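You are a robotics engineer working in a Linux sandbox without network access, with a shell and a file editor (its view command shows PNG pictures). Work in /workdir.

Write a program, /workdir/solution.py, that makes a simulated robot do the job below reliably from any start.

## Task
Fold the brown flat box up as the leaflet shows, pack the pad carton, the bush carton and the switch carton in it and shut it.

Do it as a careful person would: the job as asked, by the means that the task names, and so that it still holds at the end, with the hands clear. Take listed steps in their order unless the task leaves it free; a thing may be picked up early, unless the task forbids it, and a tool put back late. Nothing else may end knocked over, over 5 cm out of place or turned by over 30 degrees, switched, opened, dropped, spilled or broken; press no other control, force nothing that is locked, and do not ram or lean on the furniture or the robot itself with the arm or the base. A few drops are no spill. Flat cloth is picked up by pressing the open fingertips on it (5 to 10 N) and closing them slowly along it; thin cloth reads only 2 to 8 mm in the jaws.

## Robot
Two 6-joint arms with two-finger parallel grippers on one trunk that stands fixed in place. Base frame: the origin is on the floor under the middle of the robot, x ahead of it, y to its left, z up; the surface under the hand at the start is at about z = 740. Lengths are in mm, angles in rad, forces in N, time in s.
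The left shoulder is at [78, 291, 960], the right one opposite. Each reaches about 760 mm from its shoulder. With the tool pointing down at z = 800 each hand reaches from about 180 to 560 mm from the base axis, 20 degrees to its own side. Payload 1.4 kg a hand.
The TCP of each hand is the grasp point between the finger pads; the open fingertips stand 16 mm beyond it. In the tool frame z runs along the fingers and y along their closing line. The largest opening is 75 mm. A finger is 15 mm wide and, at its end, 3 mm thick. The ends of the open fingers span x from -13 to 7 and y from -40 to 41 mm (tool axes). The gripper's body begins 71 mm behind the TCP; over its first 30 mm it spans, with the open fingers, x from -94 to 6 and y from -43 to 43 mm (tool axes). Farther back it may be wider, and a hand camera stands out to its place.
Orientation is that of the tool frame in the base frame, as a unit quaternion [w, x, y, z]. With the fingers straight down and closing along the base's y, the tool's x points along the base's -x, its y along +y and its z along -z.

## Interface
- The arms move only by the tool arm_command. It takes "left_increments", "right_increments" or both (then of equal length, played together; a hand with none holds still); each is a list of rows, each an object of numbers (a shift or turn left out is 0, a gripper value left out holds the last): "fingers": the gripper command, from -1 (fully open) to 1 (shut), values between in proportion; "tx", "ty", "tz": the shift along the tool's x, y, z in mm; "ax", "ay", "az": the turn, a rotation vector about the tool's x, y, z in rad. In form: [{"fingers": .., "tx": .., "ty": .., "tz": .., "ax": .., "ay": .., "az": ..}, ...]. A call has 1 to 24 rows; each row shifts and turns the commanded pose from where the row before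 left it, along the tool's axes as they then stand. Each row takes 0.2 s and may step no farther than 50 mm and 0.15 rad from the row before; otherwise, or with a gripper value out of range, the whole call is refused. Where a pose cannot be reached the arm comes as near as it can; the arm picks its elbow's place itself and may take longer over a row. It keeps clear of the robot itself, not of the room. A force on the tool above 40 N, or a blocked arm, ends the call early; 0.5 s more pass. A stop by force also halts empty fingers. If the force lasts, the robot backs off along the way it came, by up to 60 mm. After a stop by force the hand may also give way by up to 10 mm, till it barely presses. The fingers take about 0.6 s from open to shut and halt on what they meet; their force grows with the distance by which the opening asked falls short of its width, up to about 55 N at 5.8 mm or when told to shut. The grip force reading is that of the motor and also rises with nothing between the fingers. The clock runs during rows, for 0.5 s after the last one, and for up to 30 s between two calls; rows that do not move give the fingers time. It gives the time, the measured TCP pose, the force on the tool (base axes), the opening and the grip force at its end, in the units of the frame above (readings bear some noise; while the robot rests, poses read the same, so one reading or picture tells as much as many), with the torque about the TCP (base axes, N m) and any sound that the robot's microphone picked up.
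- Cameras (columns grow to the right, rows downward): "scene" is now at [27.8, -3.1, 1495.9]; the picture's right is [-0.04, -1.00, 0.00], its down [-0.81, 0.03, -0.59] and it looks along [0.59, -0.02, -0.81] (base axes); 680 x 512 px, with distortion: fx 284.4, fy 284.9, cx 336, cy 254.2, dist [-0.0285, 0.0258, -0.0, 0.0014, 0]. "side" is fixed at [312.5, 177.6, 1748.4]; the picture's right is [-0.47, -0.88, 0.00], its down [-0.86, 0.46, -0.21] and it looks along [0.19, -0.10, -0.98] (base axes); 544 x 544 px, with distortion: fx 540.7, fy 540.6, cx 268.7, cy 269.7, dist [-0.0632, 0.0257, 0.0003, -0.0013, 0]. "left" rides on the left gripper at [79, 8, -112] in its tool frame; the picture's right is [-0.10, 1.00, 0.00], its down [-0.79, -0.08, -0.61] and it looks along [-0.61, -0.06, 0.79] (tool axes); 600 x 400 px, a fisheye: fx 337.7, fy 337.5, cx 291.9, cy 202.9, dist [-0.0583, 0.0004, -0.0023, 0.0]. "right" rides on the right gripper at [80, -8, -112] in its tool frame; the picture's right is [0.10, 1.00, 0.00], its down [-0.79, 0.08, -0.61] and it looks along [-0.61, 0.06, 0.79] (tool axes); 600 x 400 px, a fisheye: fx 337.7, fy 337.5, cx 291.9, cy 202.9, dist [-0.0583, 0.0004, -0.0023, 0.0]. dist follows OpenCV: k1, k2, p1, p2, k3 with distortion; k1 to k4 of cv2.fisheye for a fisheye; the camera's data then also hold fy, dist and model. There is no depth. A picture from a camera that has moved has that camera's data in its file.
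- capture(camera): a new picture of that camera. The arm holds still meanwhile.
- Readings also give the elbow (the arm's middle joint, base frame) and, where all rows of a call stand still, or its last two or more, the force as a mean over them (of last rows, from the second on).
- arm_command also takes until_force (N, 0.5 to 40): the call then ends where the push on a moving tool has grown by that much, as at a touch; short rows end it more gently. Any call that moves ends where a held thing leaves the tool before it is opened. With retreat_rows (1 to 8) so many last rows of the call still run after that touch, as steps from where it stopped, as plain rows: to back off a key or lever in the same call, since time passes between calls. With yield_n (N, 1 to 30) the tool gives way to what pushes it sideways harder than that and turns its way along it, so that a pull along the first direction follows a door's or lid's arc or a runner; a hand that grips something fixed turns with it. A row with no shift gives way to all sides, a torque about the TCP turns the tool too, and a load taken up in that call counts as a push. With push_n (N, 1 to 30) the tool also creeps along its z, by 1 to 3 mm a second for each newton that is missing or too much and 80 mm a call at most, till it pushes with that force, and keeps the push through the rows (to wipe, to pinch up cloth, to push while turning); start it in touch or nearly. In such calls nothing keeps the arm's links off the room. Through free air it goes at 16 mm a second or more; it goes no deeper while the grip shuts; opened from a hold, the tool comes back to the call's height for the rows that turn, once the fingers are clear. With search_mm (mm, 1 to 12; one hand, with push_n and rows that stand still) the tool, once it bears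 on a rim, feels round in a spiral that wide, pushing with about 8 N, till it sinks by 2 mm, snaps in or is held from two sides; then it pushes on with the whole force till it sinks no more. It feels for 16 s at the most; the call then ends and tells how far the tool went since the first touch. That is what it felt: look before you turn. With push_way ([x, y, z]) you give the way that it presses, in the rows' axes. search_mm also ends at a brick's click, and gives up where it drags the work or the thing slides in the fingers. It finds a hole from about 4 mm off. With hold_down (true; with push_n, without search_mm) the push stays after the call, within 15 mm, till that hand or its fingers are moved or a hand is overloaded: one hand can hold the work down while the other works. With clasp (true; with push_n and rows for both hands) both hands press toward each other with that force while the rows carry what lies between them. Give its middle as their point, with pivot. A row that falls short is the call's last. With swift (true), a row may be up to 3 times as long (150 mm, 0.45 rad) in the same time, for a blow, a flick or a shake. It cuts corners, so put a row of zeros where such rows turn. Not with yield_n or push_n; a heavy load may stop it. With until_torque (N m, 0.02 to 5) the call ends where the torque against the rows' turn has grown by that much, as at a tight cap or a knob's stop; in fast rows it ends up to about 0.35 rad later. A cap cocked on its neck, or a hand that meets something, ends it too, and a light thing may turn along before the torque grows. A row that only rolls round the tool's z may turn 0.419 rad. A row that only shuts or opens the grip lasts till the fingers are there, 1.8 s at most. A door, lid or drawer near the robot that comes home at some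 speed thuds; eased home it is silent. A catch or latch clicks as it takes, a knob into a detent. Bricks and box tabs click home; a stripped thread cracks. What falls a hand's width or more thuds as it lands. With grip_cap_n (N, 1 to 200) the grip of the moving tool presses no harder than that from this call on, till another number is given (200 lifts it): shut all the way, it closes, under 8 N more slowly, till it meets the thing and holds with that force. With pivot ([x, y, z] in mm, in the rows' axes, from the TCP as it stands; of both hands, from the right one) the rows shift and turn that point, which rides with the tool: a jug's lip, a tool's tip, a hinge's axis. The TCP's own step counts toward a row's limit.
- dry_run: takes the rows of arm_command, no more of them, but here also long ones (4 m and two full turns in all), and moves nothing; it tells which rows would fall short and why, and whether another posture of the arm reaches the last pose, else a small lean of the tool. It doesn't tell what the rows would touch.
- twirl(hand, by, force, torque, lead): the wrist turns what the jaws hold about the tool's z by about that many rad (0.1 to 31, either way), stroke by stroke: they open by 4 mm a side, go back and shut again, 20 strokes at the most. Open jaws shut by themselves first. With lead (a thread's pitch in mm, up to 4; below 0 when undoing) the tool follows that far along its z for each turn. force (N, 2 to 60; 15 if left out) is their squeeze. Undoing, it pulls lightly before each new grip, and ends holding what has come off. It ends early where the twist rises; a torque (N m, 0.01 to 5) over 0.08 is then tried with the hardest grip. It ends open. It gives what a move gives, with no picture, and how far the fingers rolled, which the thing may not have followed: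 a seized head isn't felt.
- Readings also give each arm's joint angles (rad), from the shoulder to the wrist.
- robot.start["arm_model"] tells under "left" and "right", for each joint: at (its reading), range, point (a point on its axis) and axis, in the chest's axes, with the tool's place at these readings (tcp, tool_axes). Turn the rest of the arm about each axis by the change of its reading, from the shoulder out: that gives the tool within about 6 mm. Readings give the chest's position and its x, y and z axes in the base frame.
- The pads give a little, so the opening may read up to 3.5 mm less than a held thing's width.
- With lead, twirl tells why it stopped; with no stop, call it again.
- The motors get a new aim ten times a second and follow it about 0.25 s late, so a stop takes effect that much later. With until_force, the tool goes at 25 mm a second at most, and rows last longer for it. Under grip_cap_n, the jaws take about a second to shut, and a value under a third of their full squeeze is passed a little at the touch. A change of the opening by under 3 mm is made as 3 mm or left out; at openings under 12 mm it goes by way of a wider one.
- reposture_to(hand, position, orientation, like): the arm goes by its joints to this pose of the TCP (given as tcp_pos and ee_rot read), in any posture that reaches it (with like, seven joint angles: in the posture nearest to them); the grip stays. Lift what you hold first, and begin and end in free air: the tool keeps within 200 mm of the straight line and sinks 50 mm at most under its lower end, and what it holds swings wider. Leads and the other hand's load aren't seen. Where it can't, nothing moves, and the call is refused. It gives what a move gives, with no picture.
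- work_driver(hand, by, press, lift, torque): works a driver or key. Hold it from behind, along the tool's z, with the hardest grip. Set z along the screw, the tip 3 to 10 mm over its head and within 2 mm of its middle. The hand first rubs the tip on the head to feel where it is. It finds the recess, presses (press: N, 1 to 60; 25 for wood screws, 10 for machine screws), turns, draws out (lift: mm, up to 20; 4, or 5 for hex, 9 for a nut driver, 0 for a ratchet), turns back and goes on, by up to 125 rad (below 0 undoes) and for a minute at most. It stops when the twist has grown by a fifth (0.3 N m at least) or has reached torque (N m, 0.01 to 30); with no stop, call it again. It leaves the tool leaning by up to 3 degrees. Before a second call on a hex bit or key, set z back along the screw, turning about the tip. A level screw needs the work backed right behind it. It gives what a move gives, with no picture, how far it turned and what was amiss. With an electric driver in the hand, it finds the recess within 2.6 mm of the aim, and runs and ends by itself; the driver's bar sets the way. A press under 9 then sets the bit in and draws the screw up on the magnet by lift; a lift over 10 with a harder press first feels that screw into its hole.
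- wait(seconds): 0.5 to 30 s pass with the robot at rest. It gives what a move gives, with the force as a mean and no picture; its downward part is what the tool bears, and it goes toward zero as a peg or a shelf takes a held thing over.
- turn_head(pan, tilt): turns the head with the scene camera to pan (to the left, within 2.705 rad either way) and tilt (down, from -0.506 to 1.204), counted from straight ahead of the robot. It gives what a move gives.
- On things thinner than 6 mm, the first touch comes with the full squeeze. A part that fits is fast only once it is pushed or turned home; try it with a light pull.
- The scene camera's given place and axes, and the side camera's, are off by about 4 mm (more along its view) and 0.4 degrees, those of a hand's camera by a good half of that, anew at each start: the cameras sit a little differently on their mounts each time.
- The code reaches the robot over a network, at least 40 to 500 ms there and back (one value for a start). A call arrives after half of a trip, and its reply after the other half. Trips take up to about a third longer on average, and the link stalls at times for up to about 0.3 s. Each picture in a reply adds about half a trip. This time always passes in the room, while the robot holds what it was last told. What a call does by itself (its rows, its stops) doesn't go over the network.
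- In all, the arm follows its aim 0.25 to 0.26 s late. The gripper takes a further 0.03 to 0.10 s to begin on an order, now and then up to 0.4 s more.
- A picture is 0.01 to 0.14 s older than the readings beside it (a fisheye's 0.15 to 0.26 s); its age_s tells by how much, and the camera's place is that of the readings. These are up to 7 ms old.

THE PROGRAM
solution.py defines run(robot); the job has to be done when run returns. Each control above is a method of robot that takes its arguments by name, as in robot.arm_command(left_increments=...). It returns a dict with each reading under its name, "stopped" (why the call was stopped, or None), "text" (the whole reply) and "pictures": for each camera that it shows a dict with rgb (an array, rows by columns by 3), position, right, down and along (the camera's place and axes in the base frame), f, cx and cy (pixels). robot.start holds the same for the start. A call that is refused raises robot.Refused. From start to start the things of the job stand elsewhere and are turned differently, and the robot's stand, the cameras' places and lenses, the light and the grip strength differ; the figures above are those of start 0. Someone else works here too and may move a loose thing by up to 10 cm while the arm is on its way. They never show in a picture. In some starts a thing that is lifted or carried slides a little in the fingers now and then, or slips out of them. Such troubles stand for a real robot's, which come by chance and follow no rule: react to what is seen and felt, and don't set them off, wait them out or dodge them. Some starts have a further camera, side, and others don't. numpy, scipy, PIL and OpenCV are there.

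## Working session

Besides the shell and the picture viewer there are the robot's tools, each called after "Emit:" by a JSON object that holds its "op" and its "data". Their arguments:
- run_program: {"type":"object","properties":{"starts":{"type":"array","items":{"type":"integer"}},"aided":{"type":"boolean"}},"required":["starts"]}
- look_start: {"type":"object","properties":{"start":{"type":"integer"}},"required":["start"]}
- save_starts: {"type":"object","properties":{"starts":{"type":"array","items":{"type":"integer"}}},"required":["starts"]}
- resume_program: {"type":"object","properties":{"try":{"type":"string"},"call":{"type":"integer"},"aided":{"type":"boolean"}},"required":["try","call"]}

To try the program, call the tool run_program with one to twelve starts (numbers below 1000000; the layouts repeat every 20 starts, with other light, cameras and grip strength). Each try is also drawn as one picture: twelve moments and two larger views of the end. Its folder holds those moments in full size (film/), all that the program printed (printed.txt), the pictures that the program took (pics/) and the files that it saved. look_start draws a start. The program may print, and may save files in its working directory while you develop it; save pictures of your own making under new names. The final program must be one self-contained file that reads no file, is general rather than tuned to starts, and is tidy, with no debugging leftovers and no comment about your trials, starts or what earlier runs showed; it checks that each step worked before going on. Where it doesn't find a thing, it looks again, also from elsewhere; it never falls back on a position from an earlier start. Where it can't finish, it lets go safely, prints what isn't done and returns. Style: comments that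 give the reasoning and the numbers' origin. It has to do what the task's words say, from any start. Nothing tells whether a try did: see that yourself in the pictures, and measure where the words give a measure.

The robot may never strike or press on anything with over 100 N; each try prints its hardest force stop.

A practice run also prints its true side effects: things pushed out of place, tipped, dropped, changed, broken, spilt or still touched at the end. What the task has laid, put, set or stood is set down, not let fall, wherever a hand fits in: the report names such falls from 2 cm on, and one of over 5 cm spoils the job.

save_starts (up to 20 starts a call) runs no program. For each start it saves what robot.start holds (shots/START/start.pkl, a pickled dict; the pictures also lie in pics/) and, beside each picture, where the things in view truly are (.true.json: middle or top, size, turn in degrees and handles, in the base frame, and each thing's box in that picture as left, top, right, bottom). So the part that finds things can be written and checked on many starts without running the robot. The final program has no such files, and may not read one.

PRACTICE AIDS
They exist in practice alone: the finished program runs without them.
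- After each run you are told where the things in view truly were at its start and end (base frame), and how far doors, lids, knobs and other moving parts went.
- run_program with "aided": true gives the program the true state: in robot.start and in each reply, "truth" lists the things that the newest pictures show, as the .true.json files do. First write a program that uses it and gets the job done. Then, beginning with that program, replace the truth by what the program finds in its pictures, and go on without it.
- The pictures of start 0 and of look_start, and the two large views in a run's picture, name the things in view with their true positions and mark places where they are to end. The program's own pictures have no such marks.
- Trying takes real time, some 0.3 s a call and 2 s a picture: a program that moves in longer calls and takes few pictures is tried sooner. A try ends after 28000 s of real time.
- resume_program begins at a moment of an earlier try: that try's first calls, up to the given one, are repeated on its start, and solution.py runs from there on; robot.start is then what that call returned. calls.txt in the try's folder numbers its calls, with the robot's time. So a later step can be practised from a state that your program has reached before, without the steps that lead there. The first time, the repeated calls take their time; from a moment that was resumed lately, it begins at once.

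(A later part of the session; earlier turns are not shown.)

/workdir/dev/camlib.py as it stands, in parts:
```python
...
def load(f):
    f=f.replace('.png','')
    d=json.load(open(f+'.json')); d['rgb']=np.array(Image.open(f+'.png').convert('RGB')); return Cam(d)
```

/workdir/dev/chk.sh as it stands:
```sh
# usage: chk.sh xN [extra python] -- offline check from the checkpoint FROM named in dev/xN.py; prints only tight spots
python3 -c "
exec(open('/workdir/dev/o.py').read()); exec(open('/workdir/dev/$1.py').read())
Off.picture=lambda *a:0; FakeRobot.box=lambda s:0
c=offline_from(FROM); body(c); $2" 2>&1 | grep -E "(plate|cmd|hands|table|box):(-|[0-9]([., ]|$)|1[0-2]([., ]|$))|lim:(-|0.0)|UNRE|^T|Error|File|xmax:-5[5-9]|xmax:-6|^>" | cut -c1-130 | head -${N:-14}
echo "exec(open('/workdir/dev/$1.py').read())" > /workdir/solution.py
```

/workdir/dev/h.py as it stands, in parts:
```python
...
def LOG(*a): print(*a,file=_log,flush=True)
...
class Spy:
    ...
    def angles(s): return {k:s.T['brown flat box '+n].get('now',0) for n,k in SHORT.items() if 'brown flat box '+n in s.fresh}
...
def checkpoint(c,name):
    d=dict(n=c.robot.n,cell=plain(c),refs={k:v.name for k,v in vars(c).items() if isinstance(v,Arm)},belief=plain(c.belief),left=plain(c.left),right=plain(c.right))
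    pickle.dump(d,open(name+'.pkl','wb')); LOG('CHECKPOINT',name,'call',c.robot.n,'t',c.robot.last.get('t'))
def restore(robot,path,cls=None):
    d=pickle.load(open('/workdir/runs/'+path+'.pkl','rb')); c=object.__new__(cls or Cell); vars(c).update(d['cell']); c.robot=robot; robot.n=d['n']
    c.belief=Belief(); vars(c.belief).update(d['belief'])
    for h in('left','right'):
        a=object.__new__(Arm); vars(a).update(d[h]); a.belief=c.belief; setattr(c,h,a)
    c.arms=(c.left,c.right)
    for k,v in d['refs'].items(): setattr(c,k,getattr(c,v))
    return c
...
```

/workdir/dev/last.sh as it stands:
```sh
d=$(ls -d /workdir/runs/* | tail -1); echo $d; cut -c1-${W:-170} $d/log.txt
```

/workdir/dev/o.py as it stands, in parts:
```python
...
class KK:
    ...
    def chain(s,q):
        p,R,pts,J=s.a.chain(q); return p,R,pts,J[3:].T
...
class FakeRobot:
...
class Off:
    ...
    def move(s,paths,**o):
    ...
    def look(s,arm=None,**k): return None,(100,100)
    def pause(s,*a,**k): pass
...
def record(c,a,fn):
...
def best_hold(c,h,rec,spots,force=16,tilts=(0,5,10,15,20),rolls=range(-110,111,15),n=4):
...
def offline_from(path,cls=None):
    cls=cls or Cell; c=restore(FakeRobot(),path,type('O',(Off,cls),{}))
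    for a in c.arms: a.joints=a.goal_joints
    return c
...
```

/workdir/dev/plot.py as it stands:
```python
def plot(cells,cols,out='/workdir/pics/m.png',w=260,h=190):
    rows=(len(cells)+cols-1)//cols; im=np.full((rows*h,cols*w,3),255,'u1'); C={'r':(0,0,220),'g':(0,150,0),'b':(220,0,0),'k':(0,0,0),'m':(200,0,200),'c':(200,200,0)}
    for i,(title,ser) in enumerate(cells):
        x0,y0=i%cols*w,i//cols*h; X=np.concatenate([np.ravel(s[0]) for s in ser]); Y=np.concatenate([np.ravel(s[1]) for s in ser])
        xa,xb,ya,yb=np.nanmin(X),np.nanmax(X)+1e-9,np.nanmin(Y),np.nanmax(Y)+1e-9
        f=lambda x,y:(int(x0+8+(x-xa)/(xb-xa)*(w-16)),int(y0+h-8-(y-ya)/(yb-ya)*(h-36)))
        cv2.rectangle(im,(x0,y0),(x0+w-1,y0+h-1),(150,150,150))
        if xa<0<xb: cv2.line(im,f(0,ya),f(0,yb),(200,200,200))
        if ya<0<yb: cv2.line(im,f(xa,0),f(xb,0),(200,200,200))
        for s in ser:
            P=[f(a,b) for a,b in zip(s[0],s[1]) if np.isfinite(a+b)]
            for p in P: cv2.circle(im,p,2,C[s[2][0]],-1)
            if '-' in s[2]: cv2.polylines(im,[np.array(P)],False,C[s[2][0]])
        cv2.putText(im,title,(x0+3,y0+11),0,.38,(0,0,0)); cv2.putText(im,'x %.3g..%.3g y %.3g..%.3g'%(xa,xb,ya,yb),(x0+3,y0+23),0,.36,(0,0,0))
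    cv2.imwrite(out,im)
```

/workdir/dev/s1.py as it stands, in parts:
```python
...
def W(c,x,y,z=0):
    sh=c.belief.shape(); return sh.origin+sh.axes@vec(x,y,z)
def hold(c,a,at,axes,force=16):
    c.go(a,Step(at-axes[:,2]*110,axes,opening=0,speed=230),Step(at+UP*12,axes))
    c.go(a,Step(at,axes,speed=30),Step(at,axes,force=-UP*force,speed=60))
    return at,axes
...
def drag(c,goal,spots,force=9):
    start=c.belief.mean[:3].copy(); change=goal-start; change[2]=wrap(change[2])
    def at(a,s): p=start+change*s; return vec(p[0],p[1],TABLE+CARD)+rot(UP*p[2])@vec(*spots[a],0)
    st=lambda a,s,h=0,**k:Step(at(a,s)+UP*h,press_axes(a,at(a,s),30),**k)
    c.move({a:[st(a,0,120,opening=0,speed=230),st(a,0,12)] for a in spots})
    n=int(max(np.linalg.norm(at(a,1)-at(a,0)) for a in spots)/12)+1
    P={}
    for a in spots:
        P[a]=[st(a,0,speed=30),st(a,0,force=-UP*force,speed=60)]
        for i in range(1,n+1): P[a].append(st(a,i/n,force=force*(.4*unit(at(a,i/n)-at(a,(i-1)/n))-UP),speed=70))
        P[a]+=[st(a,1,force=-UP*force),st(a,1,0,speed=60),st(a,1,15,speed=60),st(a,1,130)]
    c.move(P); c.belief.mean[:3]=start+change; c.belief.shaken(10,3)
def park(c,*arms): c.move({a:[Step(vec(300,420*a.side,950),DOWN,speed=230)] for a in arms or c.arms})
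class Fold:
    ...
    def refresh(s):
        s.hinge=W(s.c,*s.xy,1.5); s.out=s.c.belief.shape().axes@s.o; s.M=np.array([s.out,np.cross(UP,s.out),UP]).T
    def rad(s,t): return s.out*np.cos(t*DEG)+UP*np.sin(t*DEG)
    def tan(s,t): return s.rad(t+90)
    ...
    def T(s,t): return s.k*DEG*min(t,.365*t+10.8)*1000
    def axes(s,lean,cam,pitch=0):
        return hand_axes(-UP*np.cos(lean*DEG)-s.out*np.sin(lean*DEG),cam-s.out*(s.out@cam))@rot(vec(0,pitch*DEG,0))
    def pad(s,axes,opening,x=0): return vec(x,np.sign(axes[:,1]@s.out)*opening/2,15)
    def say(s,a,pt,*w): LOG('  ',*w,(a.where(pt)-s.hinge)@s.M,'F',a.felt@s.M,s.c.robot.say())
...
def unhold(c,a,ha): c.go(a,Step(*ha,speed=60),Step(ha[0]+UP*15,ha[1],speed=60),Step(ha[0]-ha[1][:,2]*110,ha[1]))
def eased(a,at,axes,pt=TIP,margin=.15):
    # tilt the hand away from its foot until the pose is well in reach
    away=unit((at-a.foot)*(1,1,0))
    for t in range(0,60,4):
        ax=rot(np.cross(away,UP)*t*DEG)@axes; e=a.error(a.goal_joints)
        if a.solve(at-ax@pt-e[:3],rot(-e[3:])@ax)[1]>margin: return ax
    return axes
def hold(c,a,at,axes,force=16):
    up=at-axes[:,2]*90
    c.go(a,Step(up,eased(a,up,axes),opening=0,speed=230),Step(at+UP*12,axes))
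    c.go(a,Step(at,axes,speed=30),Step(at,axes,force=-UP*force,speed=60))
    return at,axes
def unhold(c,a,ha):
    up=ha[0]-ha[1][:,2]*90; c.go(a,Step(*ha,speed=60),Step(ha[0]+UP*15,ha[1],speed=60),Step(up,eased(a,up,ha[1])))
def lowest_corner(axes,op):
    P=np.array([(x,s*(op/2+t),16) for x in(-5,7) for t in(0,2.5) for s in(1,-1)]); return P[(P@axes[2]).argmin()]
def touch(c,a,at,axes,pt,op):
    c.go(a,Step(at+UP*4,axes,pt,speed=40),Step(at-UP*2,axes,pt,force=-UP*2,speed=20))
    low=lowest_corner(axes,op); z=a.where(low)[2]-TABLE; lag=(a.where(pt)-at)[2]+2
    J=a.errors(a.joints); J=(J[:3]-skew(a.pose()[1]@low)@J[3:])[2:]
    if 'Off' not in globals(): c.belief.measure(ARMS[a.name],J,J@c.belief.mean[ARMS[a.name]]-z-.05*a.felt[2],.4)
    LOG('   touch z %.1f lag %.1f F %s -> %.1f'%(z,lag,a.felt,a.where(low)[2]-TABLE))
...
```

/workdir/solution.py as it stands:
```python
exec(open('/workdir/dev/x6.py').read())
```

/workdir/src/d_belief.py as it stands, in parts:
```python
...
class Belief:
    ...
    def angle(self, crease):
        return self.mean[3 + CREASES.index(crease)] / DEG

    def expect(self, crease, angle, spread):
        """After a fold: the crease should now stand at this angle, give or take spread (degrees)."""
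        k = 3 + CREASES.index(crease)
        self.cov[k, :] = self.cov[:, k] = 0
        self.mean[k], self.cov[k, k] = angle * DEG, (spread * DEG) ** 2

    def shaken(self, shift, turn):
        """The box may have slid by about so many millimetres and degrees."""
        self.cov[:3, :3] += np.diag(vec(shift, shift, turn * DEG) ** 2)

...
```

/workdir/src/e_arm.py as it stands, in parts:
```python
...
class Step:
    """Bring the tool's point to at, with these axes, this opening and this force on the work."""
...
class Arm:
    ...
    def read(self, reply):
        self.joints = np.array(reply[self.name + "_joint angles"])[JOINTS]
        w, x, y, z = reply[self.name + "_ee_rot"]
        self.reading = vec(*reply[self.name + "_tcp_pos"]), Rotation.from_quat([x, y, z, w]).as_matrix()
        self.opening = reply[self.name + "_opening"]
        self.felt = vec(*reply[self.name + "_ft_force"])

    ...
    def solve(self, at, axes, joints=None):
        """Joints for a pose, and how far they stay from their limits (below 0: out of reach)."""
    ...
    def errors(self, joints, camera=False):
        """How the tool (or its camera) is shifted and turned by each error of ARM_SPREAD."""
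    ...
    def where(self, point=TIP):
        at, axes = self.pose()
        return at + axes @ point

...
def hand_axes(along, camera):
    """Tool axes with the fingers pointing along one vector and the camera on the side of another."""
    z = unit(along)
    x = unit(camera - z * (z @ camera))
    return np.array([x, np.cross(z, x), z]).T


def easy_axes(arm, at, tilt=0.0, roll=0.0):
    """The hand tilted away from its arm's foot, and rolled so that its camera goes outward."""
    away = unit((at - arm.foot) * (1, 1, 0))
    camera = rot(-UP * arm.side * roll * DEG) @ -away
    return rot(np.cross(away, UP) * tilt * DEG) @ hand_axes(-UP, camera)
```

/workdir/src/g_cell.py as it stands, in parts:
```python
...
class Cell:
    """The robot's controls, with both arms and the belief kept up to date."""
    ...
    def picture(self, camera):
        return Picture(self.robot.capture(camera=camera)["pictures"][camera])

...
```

```bash
cd /workdir && cat >> dev/s1.py <<'E'
def hover(c,a,at,axes):
    up=at-axes[:,2]*90; c.go(a,Step(up,eased(a,up,axes),opening=0,speed=230),Step(at+UP*8,axes))
def press(c,a,at,axes,force): c.go(a,Step(at,axes,speed=30),Step(at,axes,force=-UP*force,speed=60)); return at,axes
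def meet(c,a,f,axes,pt,op,R,gap=6,nudge=3):
    dz=((pt-lowest_corner(axes,op))@axes[2])*UP
    e=f.at(R,0); c.go(a,Step(e+f.out*gap+UP*70,axes,pt,op,speed=230),Step(e+f.out*gap+UP*12,axes,pt))
    c.belief.shaken(3,1); c.look(a); f.refresh(); e=f.at(R,0)+dz
    touch(c,a,e+f.out*gap,axes,pt,op)
    c.go(a,Step(e+f.out*gap+UP*4,axes,pt,speed=30),Step(e+f.out*gap+UP*1,axes,pt,speed=20),Step(e-f.out*nudge+UP*.7,axes,pt,speed=25)); f.say(a,pt,'nudged')
    c.go(a,Step(e-f.out*nudge,axes,pt,force=-UP*2,speed=25)); f.say(a,pt,'down')
    shift=(a.where(pt)-e)*(1,1,0); c.belief.mean[:2]+=(f.out*(shift@f.out))[:2]; f.hinge=f.hinge+shift+dz
E
cat > dev/x6.py <<'E'
if 'Off' not in globals(): exec(open('/workdir/dev/h.py').read())
exec(open('/workdir/dev/s1.py').read())
def body(c):
    L,R=c.arms; b=c.belief; ang=lambda k:c.robot.angles().get(k,0)
    at=W(c,-115,45,3); hx=easy_axes(R,at,6,85); hover(c,R,at,hx)
    f=Fold(c,-101.5,0,(1,0),.6); axes=f.axes(8,vec(0,1,0),-25); pt=f.pad(axes,40,6)+vec(0,0,1); H=4.5; r=253.9
    meet(c,L,f,axes,pt,40,r); ha=press(c,R,at,hx,16)
    c.go(L,Step(f.at(r,0),axes,pt,force=-f.out*H-UP,speed=20)); f.say(L,pt,'H')
    for ts in ((1,2.5,5),(8,12),(16,20),(25,30),(35,)):
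        c.go(L,*[Step(f.at(r-t*.03,t),axes,pt,force=-f.rad(t)*H+f.tan(t)*(.3+f.T(t)/r),speed=200) for t in ts]); f.say(L,pt,ts[-1])
    c.picture('scene')
    c.go(L,*[Step(f.at(r-t*.03,t),axes,pt,force=-f.rad(t)*H+f.tan(t)*(.3+f.T(35)/r*max(0,t-11)/24),speed=200) for t in (28,20,12,6,2)]); f.say(L,pt,'down')
    c.go(L,Step(f.at(r+10,1),axes,pt,speed=60),Step(f.at(r+10,1)+UP*80,axes,pt)); unhold(c,R,ha); f.say(L,pt,'rest')
FROM='027_start13/placed'
def run(robot):
    c=restore(Spy(robot),FROM); body(c)
E
sh dev/chk.sh x6 "
L=c.left
for lean in (0,8):
  for pitch in (0,-12,-25):
    f=Fold(c,-101.5,0,(1,0),.6); axes=f.axes(lean,vec(0,1,0),pitch); pt=f.pad(axes,40,6); q=L.solve(f.at(254,0)-axes@pt,axes)[0]; J=L.chain(q)[3]; J=J[:3]-skew(axes@pt)@J[3:]; C=f.M.T@J@np.diag(1/STIFFNESS)@J.T@f.M/1000; print('>',lean,pitch,C.ravel())"
```

```text
   5 press lead:-90,r cmd:55 box:26.5,mid-,e-+ xmax:-551
   8 body lead:-40,l cmd:12 plate:38.1,tail-,plate
   9 body cmd:10
   10 body hands:31.3,tail+,arm cmd:-2
   11 body hands:21.0,body,arm cmd:-7
   12 body hands:34.3,tail+,arm cmd:6 plate:33.5,tail-,plate box:26.9,mid-,s+
   14 unhold lim:0.2,r cmd:29 box:26.5,mid-,e-+ xmax:-551
> 0 0 [ 6.7 -2.2 -0.4 -2.2  7.9  0.1 -0.4  0.1  1.7]
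> 0 -12 [ 7.4 -2.6 -0.9 -2.6  7.7  1.3 -0.9  1.3  1.5]
> 0 -25 [ 8.1 -2.6 -1.5 -2.6  6.8  2.3 -1.5  2.3  1.8]
> 8 0 [ 6.3 -2.2 -1.  -2.2  8.4  0.4 -1.   0.4  1.7]
> 8 -12 [ 6.9 -2.5 -1.6 -2.5  8.3  1.7 -1.6  1.7  1.6]
> 8 -25 [ 7.6 -2.5 -2.2 -2.5  7.4  2.8 -2.2  2.8  2. ]
```

```bash
cd /workdir && cat > dev/x8.py <<'E'
if 'Off' not in globals(): exec(open('/workdir/dev/h.py').read())
exec(open('/workdir/dev/s1.py').read())
def body(c):
    L,R=c.arms; b=c.belief; ang=lambda k:c.robot.angles().get(k,0)
    for k in range(2):
        drag(c,vec(340,30,np.pi),{L:(0,-155),R:(0,275)}); c.look(L); c.look(R); LOG(c.robot.say(),b.mean[:2],b.mean[2]/DEG)
    park(c)
    if 'Off' not in globals(): checkpoint(c,'far')
    else: b.mean[:3]=340,30,np.pi
    at=W(c,113,20,3); hx=hand_axes(-UP,vec(0,-1,0))@rot(vec(0,-8*DEG,0)); hover(c,R,at,hx)
    f=Fold(c,101.5,-20,(-1,0),.6); axes=f.axes(6,vec(0,1,0),-25); pt=f.pad(axes,50,6)+vec(0,0,1); H=4.5; r=253.9
    meet(c,L,f,axes,pt,50,r); ha=press(c,R,at,hx,18)
    c.go(L,Step(f.at(r,0),axes,pt,force=-f.out*H-UP,speed=20)); f.say(L,pt,'H')
    for ts in ((1,2.5,5),(8,12),(16,20),(25,30),(35,)):
        c.go(L,*[Step(f.at(r-t*.03,t),axes,pt,force=-f.rad(t)*H+f.tan(t)*(.3+f.T(t)/r),speed=200) for t in ts]); f.say(L,pt,ts[-1])
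    c.picture('scene')
    c.go(L,*[Step(f.at(r-t*.03,t),axes,pt,force=-f.rad(t)*H+f.tan(t)*(.3+f.T(35)/r*max(0,t-11)/24),speed=200) for t in (28,20,12,6,2)]); f.say(L,pt,'down')
    up=f.at(r+5,1)+UP*60; c.go(L,Step(f.at(r+10,1),axes,pt,speed=60),Step(up,eased(L,up,axes,pt),pt)); unhold(c,R,ha); f.say(L,pt,'rest')
FROM='027_start13/placed'
def run(robot):
    c=restore(Spy(robot),FROM); body(c)
E
sh dev/chk.sh x8 "show([7,12,13])"
```

```text
Traceback (most recent call last):
  File "<string>", line 4, in <module>
  File "<string>", line 6, in body
  File "<string>", line 42, in drag
  File "<string>", line 28, in move
  File "/workdir/src/e_arm.py", line 173, in plan
  File "/workdir/src/e_arm.py", line 138, in rows_to
  File "/workdir/src/a_head.py", line 33, in rotvec
  File "scipy/spatial/transform/_rotation.pyx", line 1159, in scipy.spatial.transform._rotation.Rotation.from_matrix
numpy.linalg.LinAlgError: SVD did not converge
```

```bash
cd /workdir && sed -i 's/        drag(c,vec(340,30,np.pi),{L/        drag(c,vec(340+k*.01,30,np.pi),{L/' dev/x8.py; sh dev/chk.sh x8 "show([7,14,17])"
```

```text
(no output)
```

Emit:
{"op": "resume_program", "data": {"try": "027_start13", "call": 43, "aided": true}}

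```text
start 13: the program ran to its end; ended at 119 s after 26 calls; force stops 0; side effects: none; picture: runs/035_start13/film.png
truly, at the start (base frame, mm): brown flat box middle [374.0, 34.0, 741.0], turned 172.0 degrees; pad carton middle [377.0, 341.0, 748.0], turned -11.0 degrees; brown flat box inside top [374.0, 32.0, 743.0], turned 172.0 degrees; bush carton middle [601.0, -307.0, 750.0], turned 54.0 degrees; switch carton middle [410.0, -372.0, 751.0], turned -56.0 degrees; brown flat box lid flap middle [335.0, -240.0, 741.0], turned to 0.0 degrees (shut 90.0, open 0.0); brown flat box lid middle [348.0, -153.0, 741.0], turned to -0.0 degrees (shut 90.0, open 0.0); brown flat box right side middle [248.0, 52.0, 741.0], turned to 0.0 degrees (shut 90.0, open 0.0); brown flat box right lid wing middle [232.0, -140.0, 741.0], turned to 0.0 degrees (shut 90.0, open 0.0); brown flat box right front ear middle [262.0, 148.0, 741.0], turned to -0.0 degrees (shut 90.0, open 0.0); brown flat box left lid wing middle [462.0, -173.0, 741.0], turned to 0.0 degrees (shut 90.0, open 0.0); brown flat box right back ear middle [235.0, -44.0, 741.0], turned to 0.0 degrees (shut 90.0, open 0.0); brown flat box back wall middle [360.0, -62.0, 741.0], turned to -0.0 degrees (shut 90.0, open 0.0); brown flat box front wall middle [388.0, 130.0, 741.0], turned to -0.0 degrees (shut 90.0, open 0.0); brown flat box wall top middle [392.0, 159.0, 741.0], turned to -0.0 degrees (shut 90.0, open 0.0); brown flat box inner wall middle [396.0, 187.0, 741.0], turned to -0.0 degrees (shut 90.0, open 0.0)
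truly, at the end (base frame, mm): brown flat box middle [360.0, 28.0, 742.0], turned 179.0 degrees; pad carton middle [377.0, 341.0, 748.0], turned -11.0 degrees; brown flat box inside top [360.0, 26.0, 743.0], turned 179.0 degrees; bush carton middle [601.0, -307.0, 750.0], turned 54.0 degrees; switch carton middle [410.0, -372.0, 751.0], turned -56.0 degrees; brown flat box left side middle [487.0, 25.0, 742.0], turned to 0.7 degrees (shut 90.0, open 0.0); brown flat box right side middle [233.0, 31.0, 745.0], turned to 7.4 degrees (shut 90.0, open 0.0); brown flat box left front ear middle [489.0, 122.0, 742.0], turned to 0.0 degrees (shut 90.0, open 0.0); brown flat box right back ear middle [231.0, -65.0, 745.0], turned to 0.8 degrees (shut 90.0, open 0.0); brown flat box left back ear middle [484.0, -72.0, 742.0], turned to 0.0 degrees (shut 90.0, open 0.0); brown flat box right front ear middle [236.0, 129.0, 745.0], turned to 0.0 degrees (shut 90.0, open 0.0); brown flat box back wall middle [357.0, -69.0, 742.0], turned to -0.0 degrees (shut 90.0, open 0.0); brown flat box front wall middle [362.0, 125.0, 742.0], turned to 0.9 degrees (shut 90.0, open 0.0); brown flat box wall top middle [363.0, 154.0, 742.0], turned to -0.1 degrees (shut 90.0, open 0.0); brown flat box right lid wing middle [239.0, -161.0, 742.0], turned to 1.5 degrees (shut 90.0, open 0.0); brown flat box inner wall middle [364.0, 183.0, 743.0], turned to 0.1 degrees (shut 90.0, open 0.0)
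truly, parts that move: brown flat box lid flap turns from 90 (shut) to 0 (open) degrees: 0 at the start, 0 to 0 on the way, -0 at the end; brown flat box lid turns from 90 (shut) to 0 (open) degrees: -0 at the start, -0 to 4 on the way, 4 at the end; brown flat box right side turns from 90 (shut) to 0 (open) degrees: 0 at the start, 0 to 32.5 on the way, 7.4 at the end; brown flat box right lid wing turns from 90 (shut) to 0 (open) degrees: 0 at the start, 0 to 4.9 on the way, 1.5 at the end; brown flat box right front ear turns from 90 (shut) to 0 (open) degrees: -0 at the start, -0 to -0 on the way, 0 at the end; brown flat box left lid wing turns from 90 (shut) to 0 (open) degrees: 0 at the start, 0 to 0.2 on the way, 0.2 at the end; brown flat box right back ear turns from 90 (shut) to 0 (open) degrees: 0 at the start, 0 to 0.8 on the way, 0.8 at the end; brown flat box back wall turns from 90 (shut) to 0 (open) degrees: -0 at the start, -0 to 9.4 on the way, -0 at the end
```

```bash
sh /workdir/dev/last.sh
```

```text
/workdir/runs/035_start13
#47 box [366, 28, 742] 178.0 t0  [363.4  30.9] 178.03686733407574
#51 box [360, 28, 742] 178.0 t0  [358.5  31. ] 178.49918745385196
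CHECKPOINT far call 52 t 92.2
   touch z -0.8 lag 1.2 F [-1.6  1.2  5.5] -> -0.3
   nudged [259.5  -0.   -0.1] F [ 5.2 -0.5  1.4] #57 box [360, 28, 742] 178.0 t0 
   down [259.1  -0.1  -1. ] F [ 5.2 -1.5  5.3] #58 box [360, 28, 742] 178.0 t0 
   H [245.8   0.9  -1.7] F [ 1.4 -0.3  1.4] #60 box [360, 28, 742] 178.0 t0 
   5 [246.1   0.7  10.9] F [ 3.5 -0.5 -1.5] #61 box [360, 28, 746] 178.0 t3 back=1 s+=3
   12 [241.7   0.6  45.4] F [ 8.  -1.4 -1.3] #62 box [359, 28, 759] 178.0 t10 front=1 back=3 s+=10 s-=3 w+=2
   20 [232.7   1.1  77.2] F [ 2.   1.1 -0.8] #63 box [355, 28, 772] 178.0 t18 front=1 back=5 s+=18 s-=4 w+=2
   30 [215.8   1.8 116.8] F [ 6.3 -0.5  0.2] #64 box [349, 29, 788] 178.0 t27 front=2 back=8 s+=27 s-=5 w+=4 e++=1
   35 [203.8   2.4 136.7] F [ 8.  -1.1  1.4] #65 box [344, 29, 796] 178.0 t33 front=2 back=9 lid=4 s+=32 s-=5 w+=5 e++=1
   down [245.4   2.1   6.8] F [0.6 2.4 0.2] #67 box [360, 28, 745] 178.0 t2 front=1 s+=2 s-=1 w+=2 e++=1
   rest [256.1  -0.   56. ] F [-0.3  0.3 -2.3] #69 box [360, 28, 742] 179.0 t0 front=1 s+=7 s-=1 w+=2 e++=1
```

```bash
cd /workdir
cat > dev/x9.py <<'E'
exec(open('/workdir/dev/h.py').read()); exec(open('/workdir/dev/s1.py').read())
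def run(robot):
    robot=Spy(robot); c=Cell(robot); L,R=c.arms; rng=np.random.default_rng(0); D=[]
    for (x,y,z),tilt,roll in (((260,200,830),0,0),((490,190,820),12,80),((380,170,830),35,-30)):
        P={a:vec(x,y*a.side,z) for a in c.arms}; A={a:easy_axes(a,P[a],tilt,roll) for a in c.arms}
        for k in range(22):
            d=rng.normal(0,1,3)*(8 if k%2 else 3); r=rot(rng.normal(0,.02,3))
            c.move({a:[Step(P[a]+d,r@A[a],speed=230 if k==0 else 40)] for a in c.arms})
            if k%7==3: q=[a.joints for a in c.arms]; c.pause(1.); LOG('creep',[(a.joints-j)*1000 for a,j in zip(c.arms,q)])
            D.append([(a.commanded_joints,a.joints,a.goal_joints,a.heading,a.errors(a.joints)[:,12:16],a.chain(a.joints)[3],a.solve(*a.reading,a.joints)[0]) for a in c.arms])
    pickle.dump(D,open('lag.pkl','wb'))
E
echo "exec(open('/workdir/dev/x9.py').read())" > solution.py
```

```text
(no output)
```

Emit:
{"op": "run_program", "data": {"starts": [13,4], "aided": true}}

```text
start 13: the program ran to its end; ended at 88 s after 75 calls; force stops 0; side effects: none; picture: runs/036_start13/film.png
truly, at the start (base frame, mm): brown flat box middle [374.0, 34.0, 741.0], turned 172.0 degrees; pad carton middle [377.0, 341.0, 748.0], turned -11.0 degrees; brown flat box inside top [374.0, 32.0, 743.0], turned 172.0 degrees; bush carton middle [601.0, -307.0, 750.0], turned 54.0 degrees; switch carton middle [410.0, -372.0, 751.0], turned -56.0 degrees; brown flat box lid flap middle [335.0, -240.0, 741.0], turned to 0.0 degrees (shut 90.0, open 0.0); brown flat box lid middle [348.0, -153.0, 741.0], turned to -0.0 degrees (shut 90.0, open 0.0); brown flat box right side middle [248.0, 52.0, 741.0], turned to 0.0 degrees (shut 90.0, open 0.0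); brown flat box right lid wing middle [232.0, -140.0, 741.0], turned to 0.0 degrees (shut 90.0, open 0.0); brown flat box right front ear middle [262.0, 148.0, 741.0], turned to -0.0 degrees (shut 90.0, open 0.0); brown flat box left lid wing middle [462.0, -173.0, 741.0], turned to 0.0 degrees (shut 90.0, open 0.0); brown flat box right back ear middle [235.0, -44.0, 741.0], turned to 0.0 degrees (shut 90.0, open 0.0); brown flat box back wall middle [360.0, -62.0, 741.0], turned to -0.0 degrees (shut 90.0, open 0.0); brown flat box front wall middle [388.0, 130.0, 741.0], turned to -0.0 degrees (shut 90.0, open 0.0); brown flat box wall top middle [392.0, 159.0, 741.0], turned to -0.0 degrees (shut 90.0, open 0.0); brown flat box inner wall middle [396.0, 187.0, 741.0], turned to -0.0 degrees (shut 90.0, open 0.0)
truly, at the end (base frame, mm): brown flat box middle [374.0, 34.0, 741.0], turned 172.0 degrees; pad carton middle [377.0, 341.0, 748.0], turned -11.0 degrees; brown flat box inside top [374.0, 32.0, 743.0], turned 172.0 degrees; bush carton middle [601.0, -307.0, 750.0], turned 54.0 degrees; switch carton middle [410.0, -372.0, 751.0], turned -56.0 degrees; brown flat box wall top middle [392.0, 159.0, 741.0], turned to -0.0 degrees (shut 90.0, open 0.0); brown flat box inner wall middle [396.0, 187.0, 741.0], turned to -0.0 degrees (shut 90.0, open 0.0); brown flat box front wall middle [388.0, 130.0, 741.0], turned to -0.0 degrees (shut 90.0, open 0.0); brown flat box lid middle [348.0, -153.0, 741.0], turned to -0.0 degrees (shut 90.0, open 0.0); brown flat box lid flap middle [335.0, -240.0, 741.0], turned to 0.0 degrees (shut 90.0, open 0.0); brown flat box left lid wing middle [462.0, -173.0, 741.0], turned to 0.0 degrees (shut 90.0, open 0.0);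 brown flat box right front ear middle [262.0, 148.0, 741.0], turned to -0.0 degrees (shut 90.0, open 0.0); brown flat box back wall middle [360.0, -62.0, 741.0], turned to -0.0 degrees (shut 90.0, open 0.0); brown flat box left front ear middle [513.0, 113.0, 741.0], turned to -0.0 degrees (shut 90.0, open 0.0); brown flat box left back ear middle [486.0, -80.0, 741.0], turned to 0.0 degrees (shut 90.0, open 0.0); brown flat box right lid wing middle [232.0, -140.0, 741.0], turned to 0.0 degrees (shut 90.0, open 0.0)
truly, parts that move: brown flat box lid flap turns from 90 (shut) to 0 (open) degrees: 0 at the start, 0 to 0 on the way, 0 at the end; brown flat box lid turns from 90 (shut) to 0 (open) degrees: -0 at the start, -0 to -0 on the way, -0 at the end; brown flat box right side turns from 90 (shut) to 0 (open) degrees: 0 at the start, 0 to 0 on the way, 0 at the end; brown flat box right lid wing turns from 90 (shut) to 0 (open) degrees: 0 at the start, 0 to 0 on the way, 0 at the end; brown flat box right front ear turns from 90 (shut) to 0 (open) degrees: -0 at the start, -0 to -0 on the way, -0 at the end; brown flat box left lid wing turns from 90 (shut) to 0 (open) degrees: 0 at the start, 0 to 0 on the way, 0 at the end; brown flat box right back ear turns from 90 (shut) to 0 (open) degrees: 0 at the start, 0 to 0 on the way, 0 at the end; brown flat box back wall turns from 90 (shut) to 0 (open) degrees: -0 at the start, -0 to -0 on the way, -0 at the end

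start 4: the program ran to its end; ended at 106 s after 75 calls; force stops 0; side effects: none; picture: runs/036_start4/film.png
truly, at the start (base frame, mm): brown flat box middle [295.0, -14.0, 741.0], turned -178.0 degrees; pad carton middle [271.0, 326.0, 748.0], turned 116.0 degrees; brown flat box inside top [295.0, -16.0, 743.0], turned -178.0 degrees; bush carton middle [503.0, -250.0, 750.0], turned -6.0 degrees; switch carton middle [396.0, -402.0, 751.0], turned 65.0 degrees; brown flat box front wall middle [291.0, 83.0, 741.0], turned to -0.0 degrees (shut 90.0, open 0.0); brown flat box wall top middle [290.0, 112.0, 741.0], turned to -0.0 degrees (shut 90.0, open 0.0); brown flat box left lid wing middle [419.0, -202.0, 741.0], turned to 0.0 degrees (shut 90.0, open 0.0); brown flat box inner wall middle [289.0, 140.0, 741.0], turned to -0.0 degrees (shut 90.0, open 0.0); brown flat box lid middle [303.0, -203.0, 741.0], turned to 0.0 degrees (shut 90.0, open 0.0); brown flat box left front ear middle [418.0, 89.0, 741.0], turned to -0.0 degrees (shut 90.0, open 0.0); brown flat box left back ear middle [426.0, -106.0, 741.0], turned to 0.0 degrees (shut 90.0, open 0.0); brown flat box back wall middle [299.0, -111.0, 741.0], turned to -0.0 degrees (shut 90.0, open 0.0); brown flat box lid flap middle [306.0, -291.0, 741.0], turned to 0.0 degrees (shut 90.0, open 0.0); brown flat box left side middle [422.0, -9.0, 741.0], turned to 0.0 degrees (shut 90.0, open 0.0); brown flat box right front ear middle [164.0, 78.0, 741.0], turned to -0.0 degrees (shut 90.0, open 0.0)
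truly, at the end (base frame, mm): brown flat box middle [295.0, -14.0, 741.0], turned -178.0 degrees; pad carton middle [271.0, 326.0, 748.0], turned 116.0 degrees; brown flat box inside top [295.0, -16.0, 743.0], turned -178.0 degrees; bush carton middle [503.0, -250.0, 750.0], turned -6.0 degrees; switch carton middle [396.0, -402.0, 751.0], turned 65.0 degrees; brown flat box left lid wing middle [419.0, -202.0, 741.0], turned to 0.0 degrees (shut 90.0, open 0.0); brown flat box lid middle [303.0, -203.0, 741.0], turned to 0.0 degrees (shut 90.0, open 0.0); brown flat box left front ear middle [418.0, 89.0, 741.0], turned to -0.0 degrees (shut 90.0, open 0.0); brown flat box inner wall middle [289.0, 140.0, 741.0], turned to -0.0 degrees (shut 90.0, open 0.0); brown flat box left back ear middle [426.0, -106.0, 741.0], turned to 0.0 degrees (shut 90.0, open 0.0); brown flat box wall top middle [290.0, 112.0, 741.0], turned to -0.0 degrees (shut 90.0, open 0.0); brown flat box back wall middle [299.0, -111.0, 741.0], turned to -0.0 degrees (shut 90.0, open 0.0); brown flat box front wall middle [291.0, 83.0, 741.0], turned to -0.0 degrees (shut 90.0, open 0.0); brown flat box lid flap middle [306.0, -291.0, 741.0], turned to 0.0 degrees (shut 90.0, open 0.0); brown flat box left side middle [422.0, -9.0, 741.0], turned to 0.0 degrees (shut 90.0, open 0.0); brown flat box right lid wing middle [187.0, -211.0, 741.0], turned to 0.0 degrees (shut 90.0, open 0.0)
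truly, parts that move: brown flat box front wall turns from 90 (shut) to 0 (open) degrees: -0 at the start, -0 to -0 on the way, -0 at the end; brown flat box wall top turns from 90 (shut) to 0 (open) degrees: -0 at the start, -0 to -0 on the way, -0 at the end; brown flat box left lid wing turns from 90 (shut) to 0 (open) degrees: 0 at the start, 0 to 0 on the way, 0 at the end; brown flat box inner wall turns from 90 (shut) to 0 (open) degrees: -0 at the start, -0 to -0 on the way, -0 at the end; brown flat box lid turns from 90 (shut) to 0 (open) degrees: 0 at the start, 0 to 0 on the way, 0 at the end; brown flat box left front ear turns from 90 (shut) to 0 (open) degrees: -0 at the start, -0 to -0 on the way, -0 at the end; brown flat box left back ear turns from 90 (shut) to 0 (open) degrees: 0 at the start, 0 to 0 on the way, 0 at the end; brown flat box back wall turns from 90 (shut) to 0 (open) degrees: -0 at the start, -0 to -0 on the way, -0 at the end
```

```bash
cd /workdir && head -3 runs/036_start13/log.txt; cat > /tmp/a.py <<'E'
exec(open('/workdir/dev/lib.py').read()); exec(open('/workdir/dev/plot.py').read())
ims=[]
for s in(13,4):
    D=pickle.load(open(f'runs/036_start{s}/lag.pkl','rb'))
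    for a in(0,1):
        cmd,q,g,h=(np.array([d[a][k] for d in D]) for k in range(4)); q2=np.array([d[a][6] for d in D]); lag=(cmd-q2)*1000; dq=np.diff(q2,axis=0,prepend=q2[:1])*1000
        print(s,a,'read diff',((q2-q)*1000).std(0))
        for blk in range(3):
            i=np.arange(blk*22+1,blk*22+22); o=[]
            for j in range(6):
                up=lag[i,j][dq[i,j]>2.5]; dn=lag[i,j][dq[i,j]<-2.5]
                o.append('%5.1f/%5.1f(%.1f)'%(up.mean(),dn.mean(),np.r_[up-up.mean(),dn-dn.mean()].std()) if len(up) and len(dn) else '      -         ')
            print('  ',' '.join(o), 'tip err',np.array([D[k][a][5][:3]@(g[k]-q2[k]) for k in i]).std(0))
E
python3 /tmp/a.py
```

```text
creep [array([0., 0., 0., 0., 0., 0.]), array([2., 3., 0., 0., 0., 0.])]
creep [array([ 0.,  0.,  0., -2.,  0.,  0.]), array([-2.,  0.,  0., -2.,  0.,  0.])]
creep [array([ 0.,  0., -1.,  2.,  0.,  0.]), array([0., 0., 0., 0., 0., 0.])]
13 0 read diff [0.8 1.  1.4 1.7 1.1 1. ]
     6.6/ -1.3(2.4)   8.4/-13.3(3.5)   7.1/-11.0(3.0)  10.8/ -4.0(2.5)   8.0/ -8.9(2.2)   8.3/ -3.4(2.9) tip err [0.9 0.7 0.6]
     4.8/ -3.6(1.9)  14.6/-14.3(4.5)   4.9/-13.3(5.0)   9.7/ -7.7(4.8)   7.3/ -9.6(2.9)   7.2/ -7.2(3.4) tip err [1.  0.8 2.4]
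     5.8/ -4.9(2.8)  12.2/-10.5(2.0)   6.1/-12.9(4.5)  11.2/ -7.3(4.5)   6.2/-12.0(2.9)   7.8/ -5.8(2.2) tip err [0.7 0.7 0.6]
13 1 read diff [0.9 1.1 1.2 1.5 1.2 1.2]
     4.2/ -5.9(3.0)   8.0/-11.8(3.0)   8.6/ -8.9(3.8)   6.5/ -6.0(2.7)   6.4/ -7.4(2.8)   6.3/ -7.5(2.6) tip err [1.1 0.5 0.6]
     4.5/ -5.8(1.6)  13.5/-13.2(5.7)   5.7/-14.6(4.6)  10.6/ -5.4(3.8)   7.8/ -6.6(3.3)   6.3/ -5.6(2.3) tip err [1.  0.7 2.6]
     2.3/ -8.1(2.3)  11.6/ -8.5(2.0)   7.5/-15.2(3.8)  10.4/-10.5(6.3)   3.4/ -9.5(4.7)   4.9/ -6.7(3.2) tip err [0.8 0.6 0.9]
4 0 read diff [0.9 1.  1.2 1.4 0.9 1. ]
     5.4/ -4.4(2.4)   9.2/ -9.2(2.6)   5.1/-11.9(3.1)   6.7/ -6.1(4.0)   7.5/ -6.1(2.3)   5.3/ -7.2(3.3) tip err [0.7 0.6 0.5]
     7.0/ -2.8(2.4)  14.8/-15.7(4.0)   5.1/-17.5(4.4)  10.6/ -8.6(4.5)   7.7/ -5.2(2.6)   8.6/ -6.0(3.3) tip err [1.2 1.1 2.2]
     6.2/ -2.5(2.2)   8.9/-11.6(2.6)  10.8/-10.7(6.3)   7.2/-12.1(4.9)   3.2/ -6.7(2.3)   5.9/ -3.2(2.5) tip err [0.8 0.5 0.9]
4 1 read diff [0.9 0.9 1.1 1.2 1.1 1. ]
     2.6/ -5.5(2.6)   7.5/-12.9(4.5)   7.5/-11.2(3.3)   6.9/ -3.9(2.6)   5.3/ -5.8(2.3)   5.4/ -7.6(4.4) tip err [1.  0.7 0.6]
     4.0/ -5.3(1.6)  10.2/-18.3(4.2)  12.8/ -7.8(4.3)   4.7/ -9.8(3.0)   6.3/ -6.4(3.0)   6.6/ -7.1(2.3) tip err [1.1 0.6 2.3]
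     3.9/ -7.2(1.7)   7.0/-13.0(2.1)   9.3/-11.5(2.7)   7.8/ -5.4(3.7)   4.2/ -9.0(2.8)   6.2/ -7.3(2.9) tip err [1.  0.5 0.5]
```

```bash
cd /workdir && sed -i 's/force=force\*(.4\*unit/force=force*(.72*unit/' dev/s1.py && cat > dev/x10.py <<'E'
if 'Off' not in globals(): exec(open('/workdir/dev/h.py').read())
exec(open('/workdir/dev/s1.py').read())
ON='Off' not in globals()
def sync(c,*ks):
    for k in ks:
        if k in c.robot.angles(): c.belief.expect(k,c.robot.angles()[k],2)
def swing(c,L,f,axes,pt,r,H,top):
    c.go(L,*[Step(f.at(r-t*.03,t),axes,pt,force=-f.rad(t)*H+f.tan(t)*(1+f.T(t)/r),speed=200) for t in (2,5,10,16,22,28,34,top)]); f.say(L,pt,top)
    c.go(L,*[Step(f.at(r-t*.03,t),axes,pt,force=-f.rad(t)*H+f.tan(t)*(.3+f.T(top)/r*max(0,t-11)/27),speed=200) for t in (30,20,12,6,2)]); f.say(L,pt,'down')
    up=f.at(r+5,1)+UP*60; c.go(L,Step(f.at(r+6,1),axes,pt,speed=60),Step(up,eased(L,up,axes,pt),pt))
def B(c):
    L,R=c.arms
    at=W(c,113,20,3); hx=hand_axes(-UP,vec(0,-1,0))@rot(vec(0,-8*DEG,0)); hover(c,R,at,hx)
    f=Fold(c,101.5,-20,(-1,0),.6); axes=f.axes(6,vec(0,1,0),-25); pt=f.pad(axes,55,6)+vec(0,0,1); H=4.5; r=253.9
    dz=((pt-lowest_corner(axes,55))@axes[2])*UP; e=f.at(r,0)+f.out*6
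    c.go(L,Step(e+UP*70,axes,pt,55,speed=230),Step(e+UP*12,axes,pt)); c.belief.shaken(3,1); c.look(L); f.refresh(); e=f.at(r,0)+dz
    touch(c,L,e+f.out*5,axes,pt,55); ha=press(c,R,at,hx,18)
    c.go(L,Step(e,axes,pt,force=-f.out*(H+1)-UP*2,speed=20)); f.say(L,pt,'H')
    swing(c,L,f,axes,pt,r,H,40); unhold(c,R,ha); f.say(L,pt,'rest'); c.belief.expect(('side',1),12,3); sync(c,('side',1))
def C(c):
    L,R=c.arms; t0=c.belief.angle(('side',1))
    drag(c,vec(385,30,np.pi),{L:(0,-155),R:(0,275)}); c.look(L); c.look(R); LOG(c.robot.say(),c.belief.mean[:2])
    at=W(c,-115,50,3); ha=hold(c,R,at,easy_axes(R,at,6,85),12)
    f=Fold(c,-101.5,-45,(1,0),.6); axes=f.axes(8,vec(0,1,0),-25); pt=f.pad(axes,50,4); e=f.at(253,0)+UP*2
    c.go(L,Step(e+f.out*8+UP*70,axes,pt,50,speed=230),Step(e+f.out*8+UP*15,axes,pt)); c.belief.shaken(3,1); c.look(L); f.refresh(); e=f.at(252,0)+UP*2.5
    c.go(L,Step(e+f.out*8,axes,pt,speed=40),Step(e,axes,pt,force=-f.out*3,speed=30)); f.say(L,pt,'H')
    swing(c,L,f,axes,pt,252,3,38); unhold(c,R,ha); f.say(L,pt,'rest'); c.belief.expect(('side',-1),12,3); sync(c,('side',1),('side',-1))
def N(c):
    L,R=c.arms; t0=c.belief.angle(('side',1))
    at=W(c,-50,45,3); ha=hold(c,R,at,easy_axes(R,at,12,30),18)
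    f=Fold(c,101.5,-35,(1,0),.6); axes=f.axes(8,vec(0,1,0),-25); pt=f.pad(axes,45,4); e=f.at(52,0)+UP*2.5
    c.go(L,Step(e+f.out*7+UP*70,axes,pt,45,speed=230),Step(e+f.out*7+UP*15,axes,pt)); c.belief.shaken(3,1); c.look(L); f.refresh()
    d=f.at(51,t0)[2]-e[2]; e=f.at(52,0)+UP*2.5; c.go(L,Step(e+f.out*7,axes,pt,speed=40))
    def both(st):
        c.move({L:[st],R:[Step(*ha,force=-UP*18-.3*st.force*(1,1,0),speed=200)]}); f.say(L,pt,t,(st.at-f.hinge)@f.M)
    for t in (t0,20,35,50,65,80):
        eps=25-max(0,t-30)*.4; T=f.T(t) if t>t0 else 90
        both(Step(f.at(51,t)-axes[:,2]*-np.interp(t,(30,80),(d,11)),axes,pt,force=T/51/np.sin((t+eps)*DEG)*f.rad(180-eps),speed=100))
    for t in (95,110,125,140,152):
        both(Step(f.at(40,t),axes,pt,force=f.T(t)/40*f.tan(t),speed=100))
    c.move({L:[Step(f.at(41,t),axes,pt,force=f.T(152)/40*f.tan(t)*max(0,t-90)/62,speed=100) for t in (135,120,105,90,70)],R:[Step(*ha,force=-UP*18)]*5})
    c.go(L,Step(f.at(42,70)+f.out*5+UP*50,axes,pt)); unhold(c,R,ha); f.say(L,pt,'rest'); c.belief.expect(('side',1),88,3); sync(c,('side',1))
def body(c):
    for s in (B,C,N):
        s(c)
        if ON: checkpoint(c,s.__name__)
FROM='035_start13/far'
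def run(robot):
    c=restore(Spy(robot),FROM); body(c)
E
N=30 sh dev/chk.sh x10
```

```text
   14 C plate:14.9,tail-,plate box:10.7,mid-,s+
   22 N plate:12.6,tail-,plate box:14.5,mid-,s+
   23 both lead:-87,r plate:23.7,tail-,plate box:12.1,mid-,s+
   29 both lead:-103,r hands:56.4,body,body cmd:-8 box:23.6,mid+,back
   30 both lead:-104,r hands:49.6,body,body cmd:-19 box:23.6,mid+,back
   31 both lead:-103,r hands:42.2,tail+,body cmd:-19 box:23.6,mid+,back
   32 both lead:-100,r hands:34.8,tail+,body cmd:3 box:23.6,mid+,back
   33 both lead:-96,r hands:30.3,body,body cmd:5 box:23.6,mid+,back
```

```bash
cd /workdir && cat > /tmp/a.py <<'E'
exec(open('/workdir/dev/o.py').read()); exec(open('/workdir/dev/x10.py').read())
Off.picture=lambda *a:0; FakeRobot.box=lambda s:0; Off.verbose=False; L0=LOG
LOG=lambda *a:0
c=offline_from(FROM); B(c); C(c); rec=record(c,c.left,lambda:N(c)); LOG=L0
best_hold(c,c.right,rec,[(x,y) for x in(-85,-40,0,50) for y in (30,60)],force=18,tilts=(0,8,16,24))
E
python3 /tmp/a.py
```

```text
((-85, 30), [(23, 8, -5, [23, 29, 158]), (22, 0, -110, [40, 22, 185])])
((-85, 60), [(43, 8, -5, [47, 43, 172]), (39, 0, -5, [42, 39, 123])])
((-40, 30), [(3, 24, -35, [8, 3, 77]), (3, 0, -5, [10, 3, 153])])
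((-40, 60), [(30, 24, -35, [30, 31, 75]), (24, 0, -5, [36, 24, 154])])
((0, 30), [(-13, 0, -20, [-6, -13, 110]), (-14, 24, -50, [-14, -2, 40])])
((0, 60), [(14, 24, -35, [21, 14, 39]), (9, 24, -50, [9, 26, 38])])
((50, 30), [(-13, 24, -50, [-7, -13, -2]), (-23, 24, -35, [-12, -23, 0])])
((50, 60), [(0, 16, -50, [7, 0, 15]), (-4, 24, -35, [6, -1, -4])])
```

```bash
cd /workdir && sed -i 's/at=W(c,-50,45,3); ha=hold(c,R,at,easy_axes(R,at,12,30),18)/at=W(c,-40,60,3); ha=hold(c,R,at,easy_axes(R,at,2,-5),18)/; s/Fold(c,101.5,-35,/Fold(c,101.5,-42,/' dev/x10.py; N=30 sh dev/chk.sh x10
```

```text
   14 C plate:14.9,tail-,plate box:10.7,mid-,s+
   23 both lead:-68,r plate:23.5,tail-,plate box:11.4,mid-,s+
```

Emit:
{"op": "resume_program", "data": {"try": "035_start13", "call": 52, "aided": true}}

```text
start 13: the program crashed; ended at 123 s after 14 calls; force stops 0; side effects: none; picture: runs/037_start13/film.png
truly, at the start (base frame, mm): brown flat box middle [374.0, 34.0, 741.0], turned 172.0 degrees; pad carton middle [377.0, 341.0, 748.0], turned -11.0 degrees; brown flat box inside top [374.0, 32.0, 743.0], turned 172.0 degrees; bush carton middle [601.0, -307.0, 750.0], turned 54.0 degrees; switch carton middle [410.0, -372.0, 751.0], turned -56.0 degrees; brown flat box lid flap middle [335.0, -240.0, 741.0], turned to 0.0 degrees (shut 90.0, open 0.0); brown flat box lid middle [348.0, -153.0, 741.0], turned to -0.0 degrees (shut 90.0, open 0.0); brown flat box right side middle [248.0, 52.0, 741.0], turned to 0.0 degrees (shut 90.0, open 0.0); brown flat box right lid wing middle [232.0, -140.0, 741.0], turned to 0.0 degrees (shut 90.0, open 0.0); brown flat box right front ear middle [262.0, 148.0, 741.0], turned to -0.0 degrees (shut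 90.0, open 0.0); brown flat box left lid wing middle [462.0, -173.0, 741.0], turned to 0.0 degrees (shut 90.0, open 0.0); brown flat box right back ear middle [235.0, -44.0, 741.0], turned to 0.0 degrees (shut 90.0, open 0.0); brown flat box back wall middle [360.0, -62.0, 741.0], turned to -0.0 degrees (shut 90.0, open 0.0); brown flat box front wall middle [388.0, 130.0, 741.0], turned to -0.0 degrees (shut 90.0, open 0.0); brown flat box wall top middle [392.0, 159.0, 741.0], turned to -0.0 degrees (shut 90.0, open 0.0); brown flat box inner wall middle [396.0, 187.0, 741.0], turned to -0.0 degrees (shut 90.0, open 0.0)
truly, at the end (base frame, mm): brown flat box middle [410.0, 30.0, 742.0], turned -180.0 degrees; pad carton middle [377.0, 341.0, 748.0], turned -11.0 degrees; brown flat box inside top [410.0, 29.0, 743.0], turned -180.0 degrees; bush carton middle [601.0, -307.0, 750.0], turned 54.0 degrees; switch carton middle [410.0, -372.0, 751.0], turned -56.0 degrees; brown flat box inner wall middle [409.0, 185.0, 741.0], turned to 0.1 degrees (shut 90.0, open 0.0); brown flat box lid flap middle [412.0, -247.0, 741.0], turned to -0.0 degrees (shut 90.0, open 0.0); brown flat box wall top middle [409.0, 156.0, 742.0], turned to -0.0 degrees (shut 90.0, open 0.0); brown flat box front wall middle [409.0, 128.0, 742.0], turned to -0.0 degrees (shut 90.0, open 0.0); brown flat box lid middle [411.0, -159.0, 741.0], turned to -0.0 degrees (shut 90.0, open 0.0); brown flat box right front ear middle [283.0, 127.0, 746.0], turned to 0.0 degrees (shut 90.0, open 0.0); brown flat box right lid wing middle [295.0, -163.0, 742.0], turned to 1.4 degrees (shut 90.0, open 0.0); brown flat box left front ear middle [536.0, 129.0, 742.0], turned to 0.0 degrees (shut 90.0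, open 0.0); brown flat box left lid wing middle [528.0, -161.0, 742.0], turned to 0.2 degrees (shut 90.0, open 0.0); brown flat box back wall middle [411.0, -67.0, 741.0], turned to 0.0 degrees (shut 90.0, open 0.0); brown flat box right side middle [283.0, 29.0, 746.0], turned to 8.9 degrees (shut 90.0, open 0.0)
truly, parts that move: brown flat box lid flap turns from 90 (shut) to 0 (open) degrees: 0 at the start, 0 to 0 on the way, -0 at the end; brown flat box lid turns from 90 (shut) to 0 (open) degrees: -0 at the start, -0 to 4.9 on the way, -0 at the end; brown flat box right side turns from 90 (shut) to 0 (open) degrees: 0 at the start, 0 to 38.1 on the way, 8.9 at the end; brown flat box right lid wing turns from 90 (shut) to 0 (open) degrees: 0 at the start, 0 to 6.3 on the way, 1.4 at the end; brown flat box right front ear turns from 90 (shut) to 0 (open) degrees: -0 at the start, -0 to -0 on the way, 0 at the end; brown flat box left lid wing turns from 90 (shut) to 0 (open) degrees: 0 at the start, 0 to 0.2 on the way, 0.2 at the end; brown flat box right back ear turns from 90 (shut) to 0 (open) degrees: 0 at the start, 0 to 0.9 on the way, 0.9 at the end; brown flat box back wall turns from 90 (shut) to 0 (open) degrees: -0 at the start, -0 to 11.4 on the way, 0 at the end
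Traceback (most recent call last):
  File "<string>", line 49, in run
  File "<string>", line 45, in body
  File "<string>", line 23, in C
  File "<string>", line 73, in hold
  File "/workdir/src/g_cell.py", line 49, in go
    self.move({arm: steps}, **options)
    ~~~~~~~~~^^^^^^^^^^^^^^^^^^^^^^^^^
  File "/workdir/src/g_cell.py", line 29, in move
    rows[arm] += arm.plan(step)
                 ~~~~~~~~^^^^^^
  File "/workdir/src/e_arm.py", line 163, in plan
    joints = self.joints_for(start + (step.at - start) * share - axes @ point, axes)
  File "/workdir/src/e_arm.py", line 131, in joints_for
    raise Trouble(f"the {self.name} arm cannot reach {at.round()}")
<run_path>.Trouble: the right arm cannot reach [522. -17. 770.]
```

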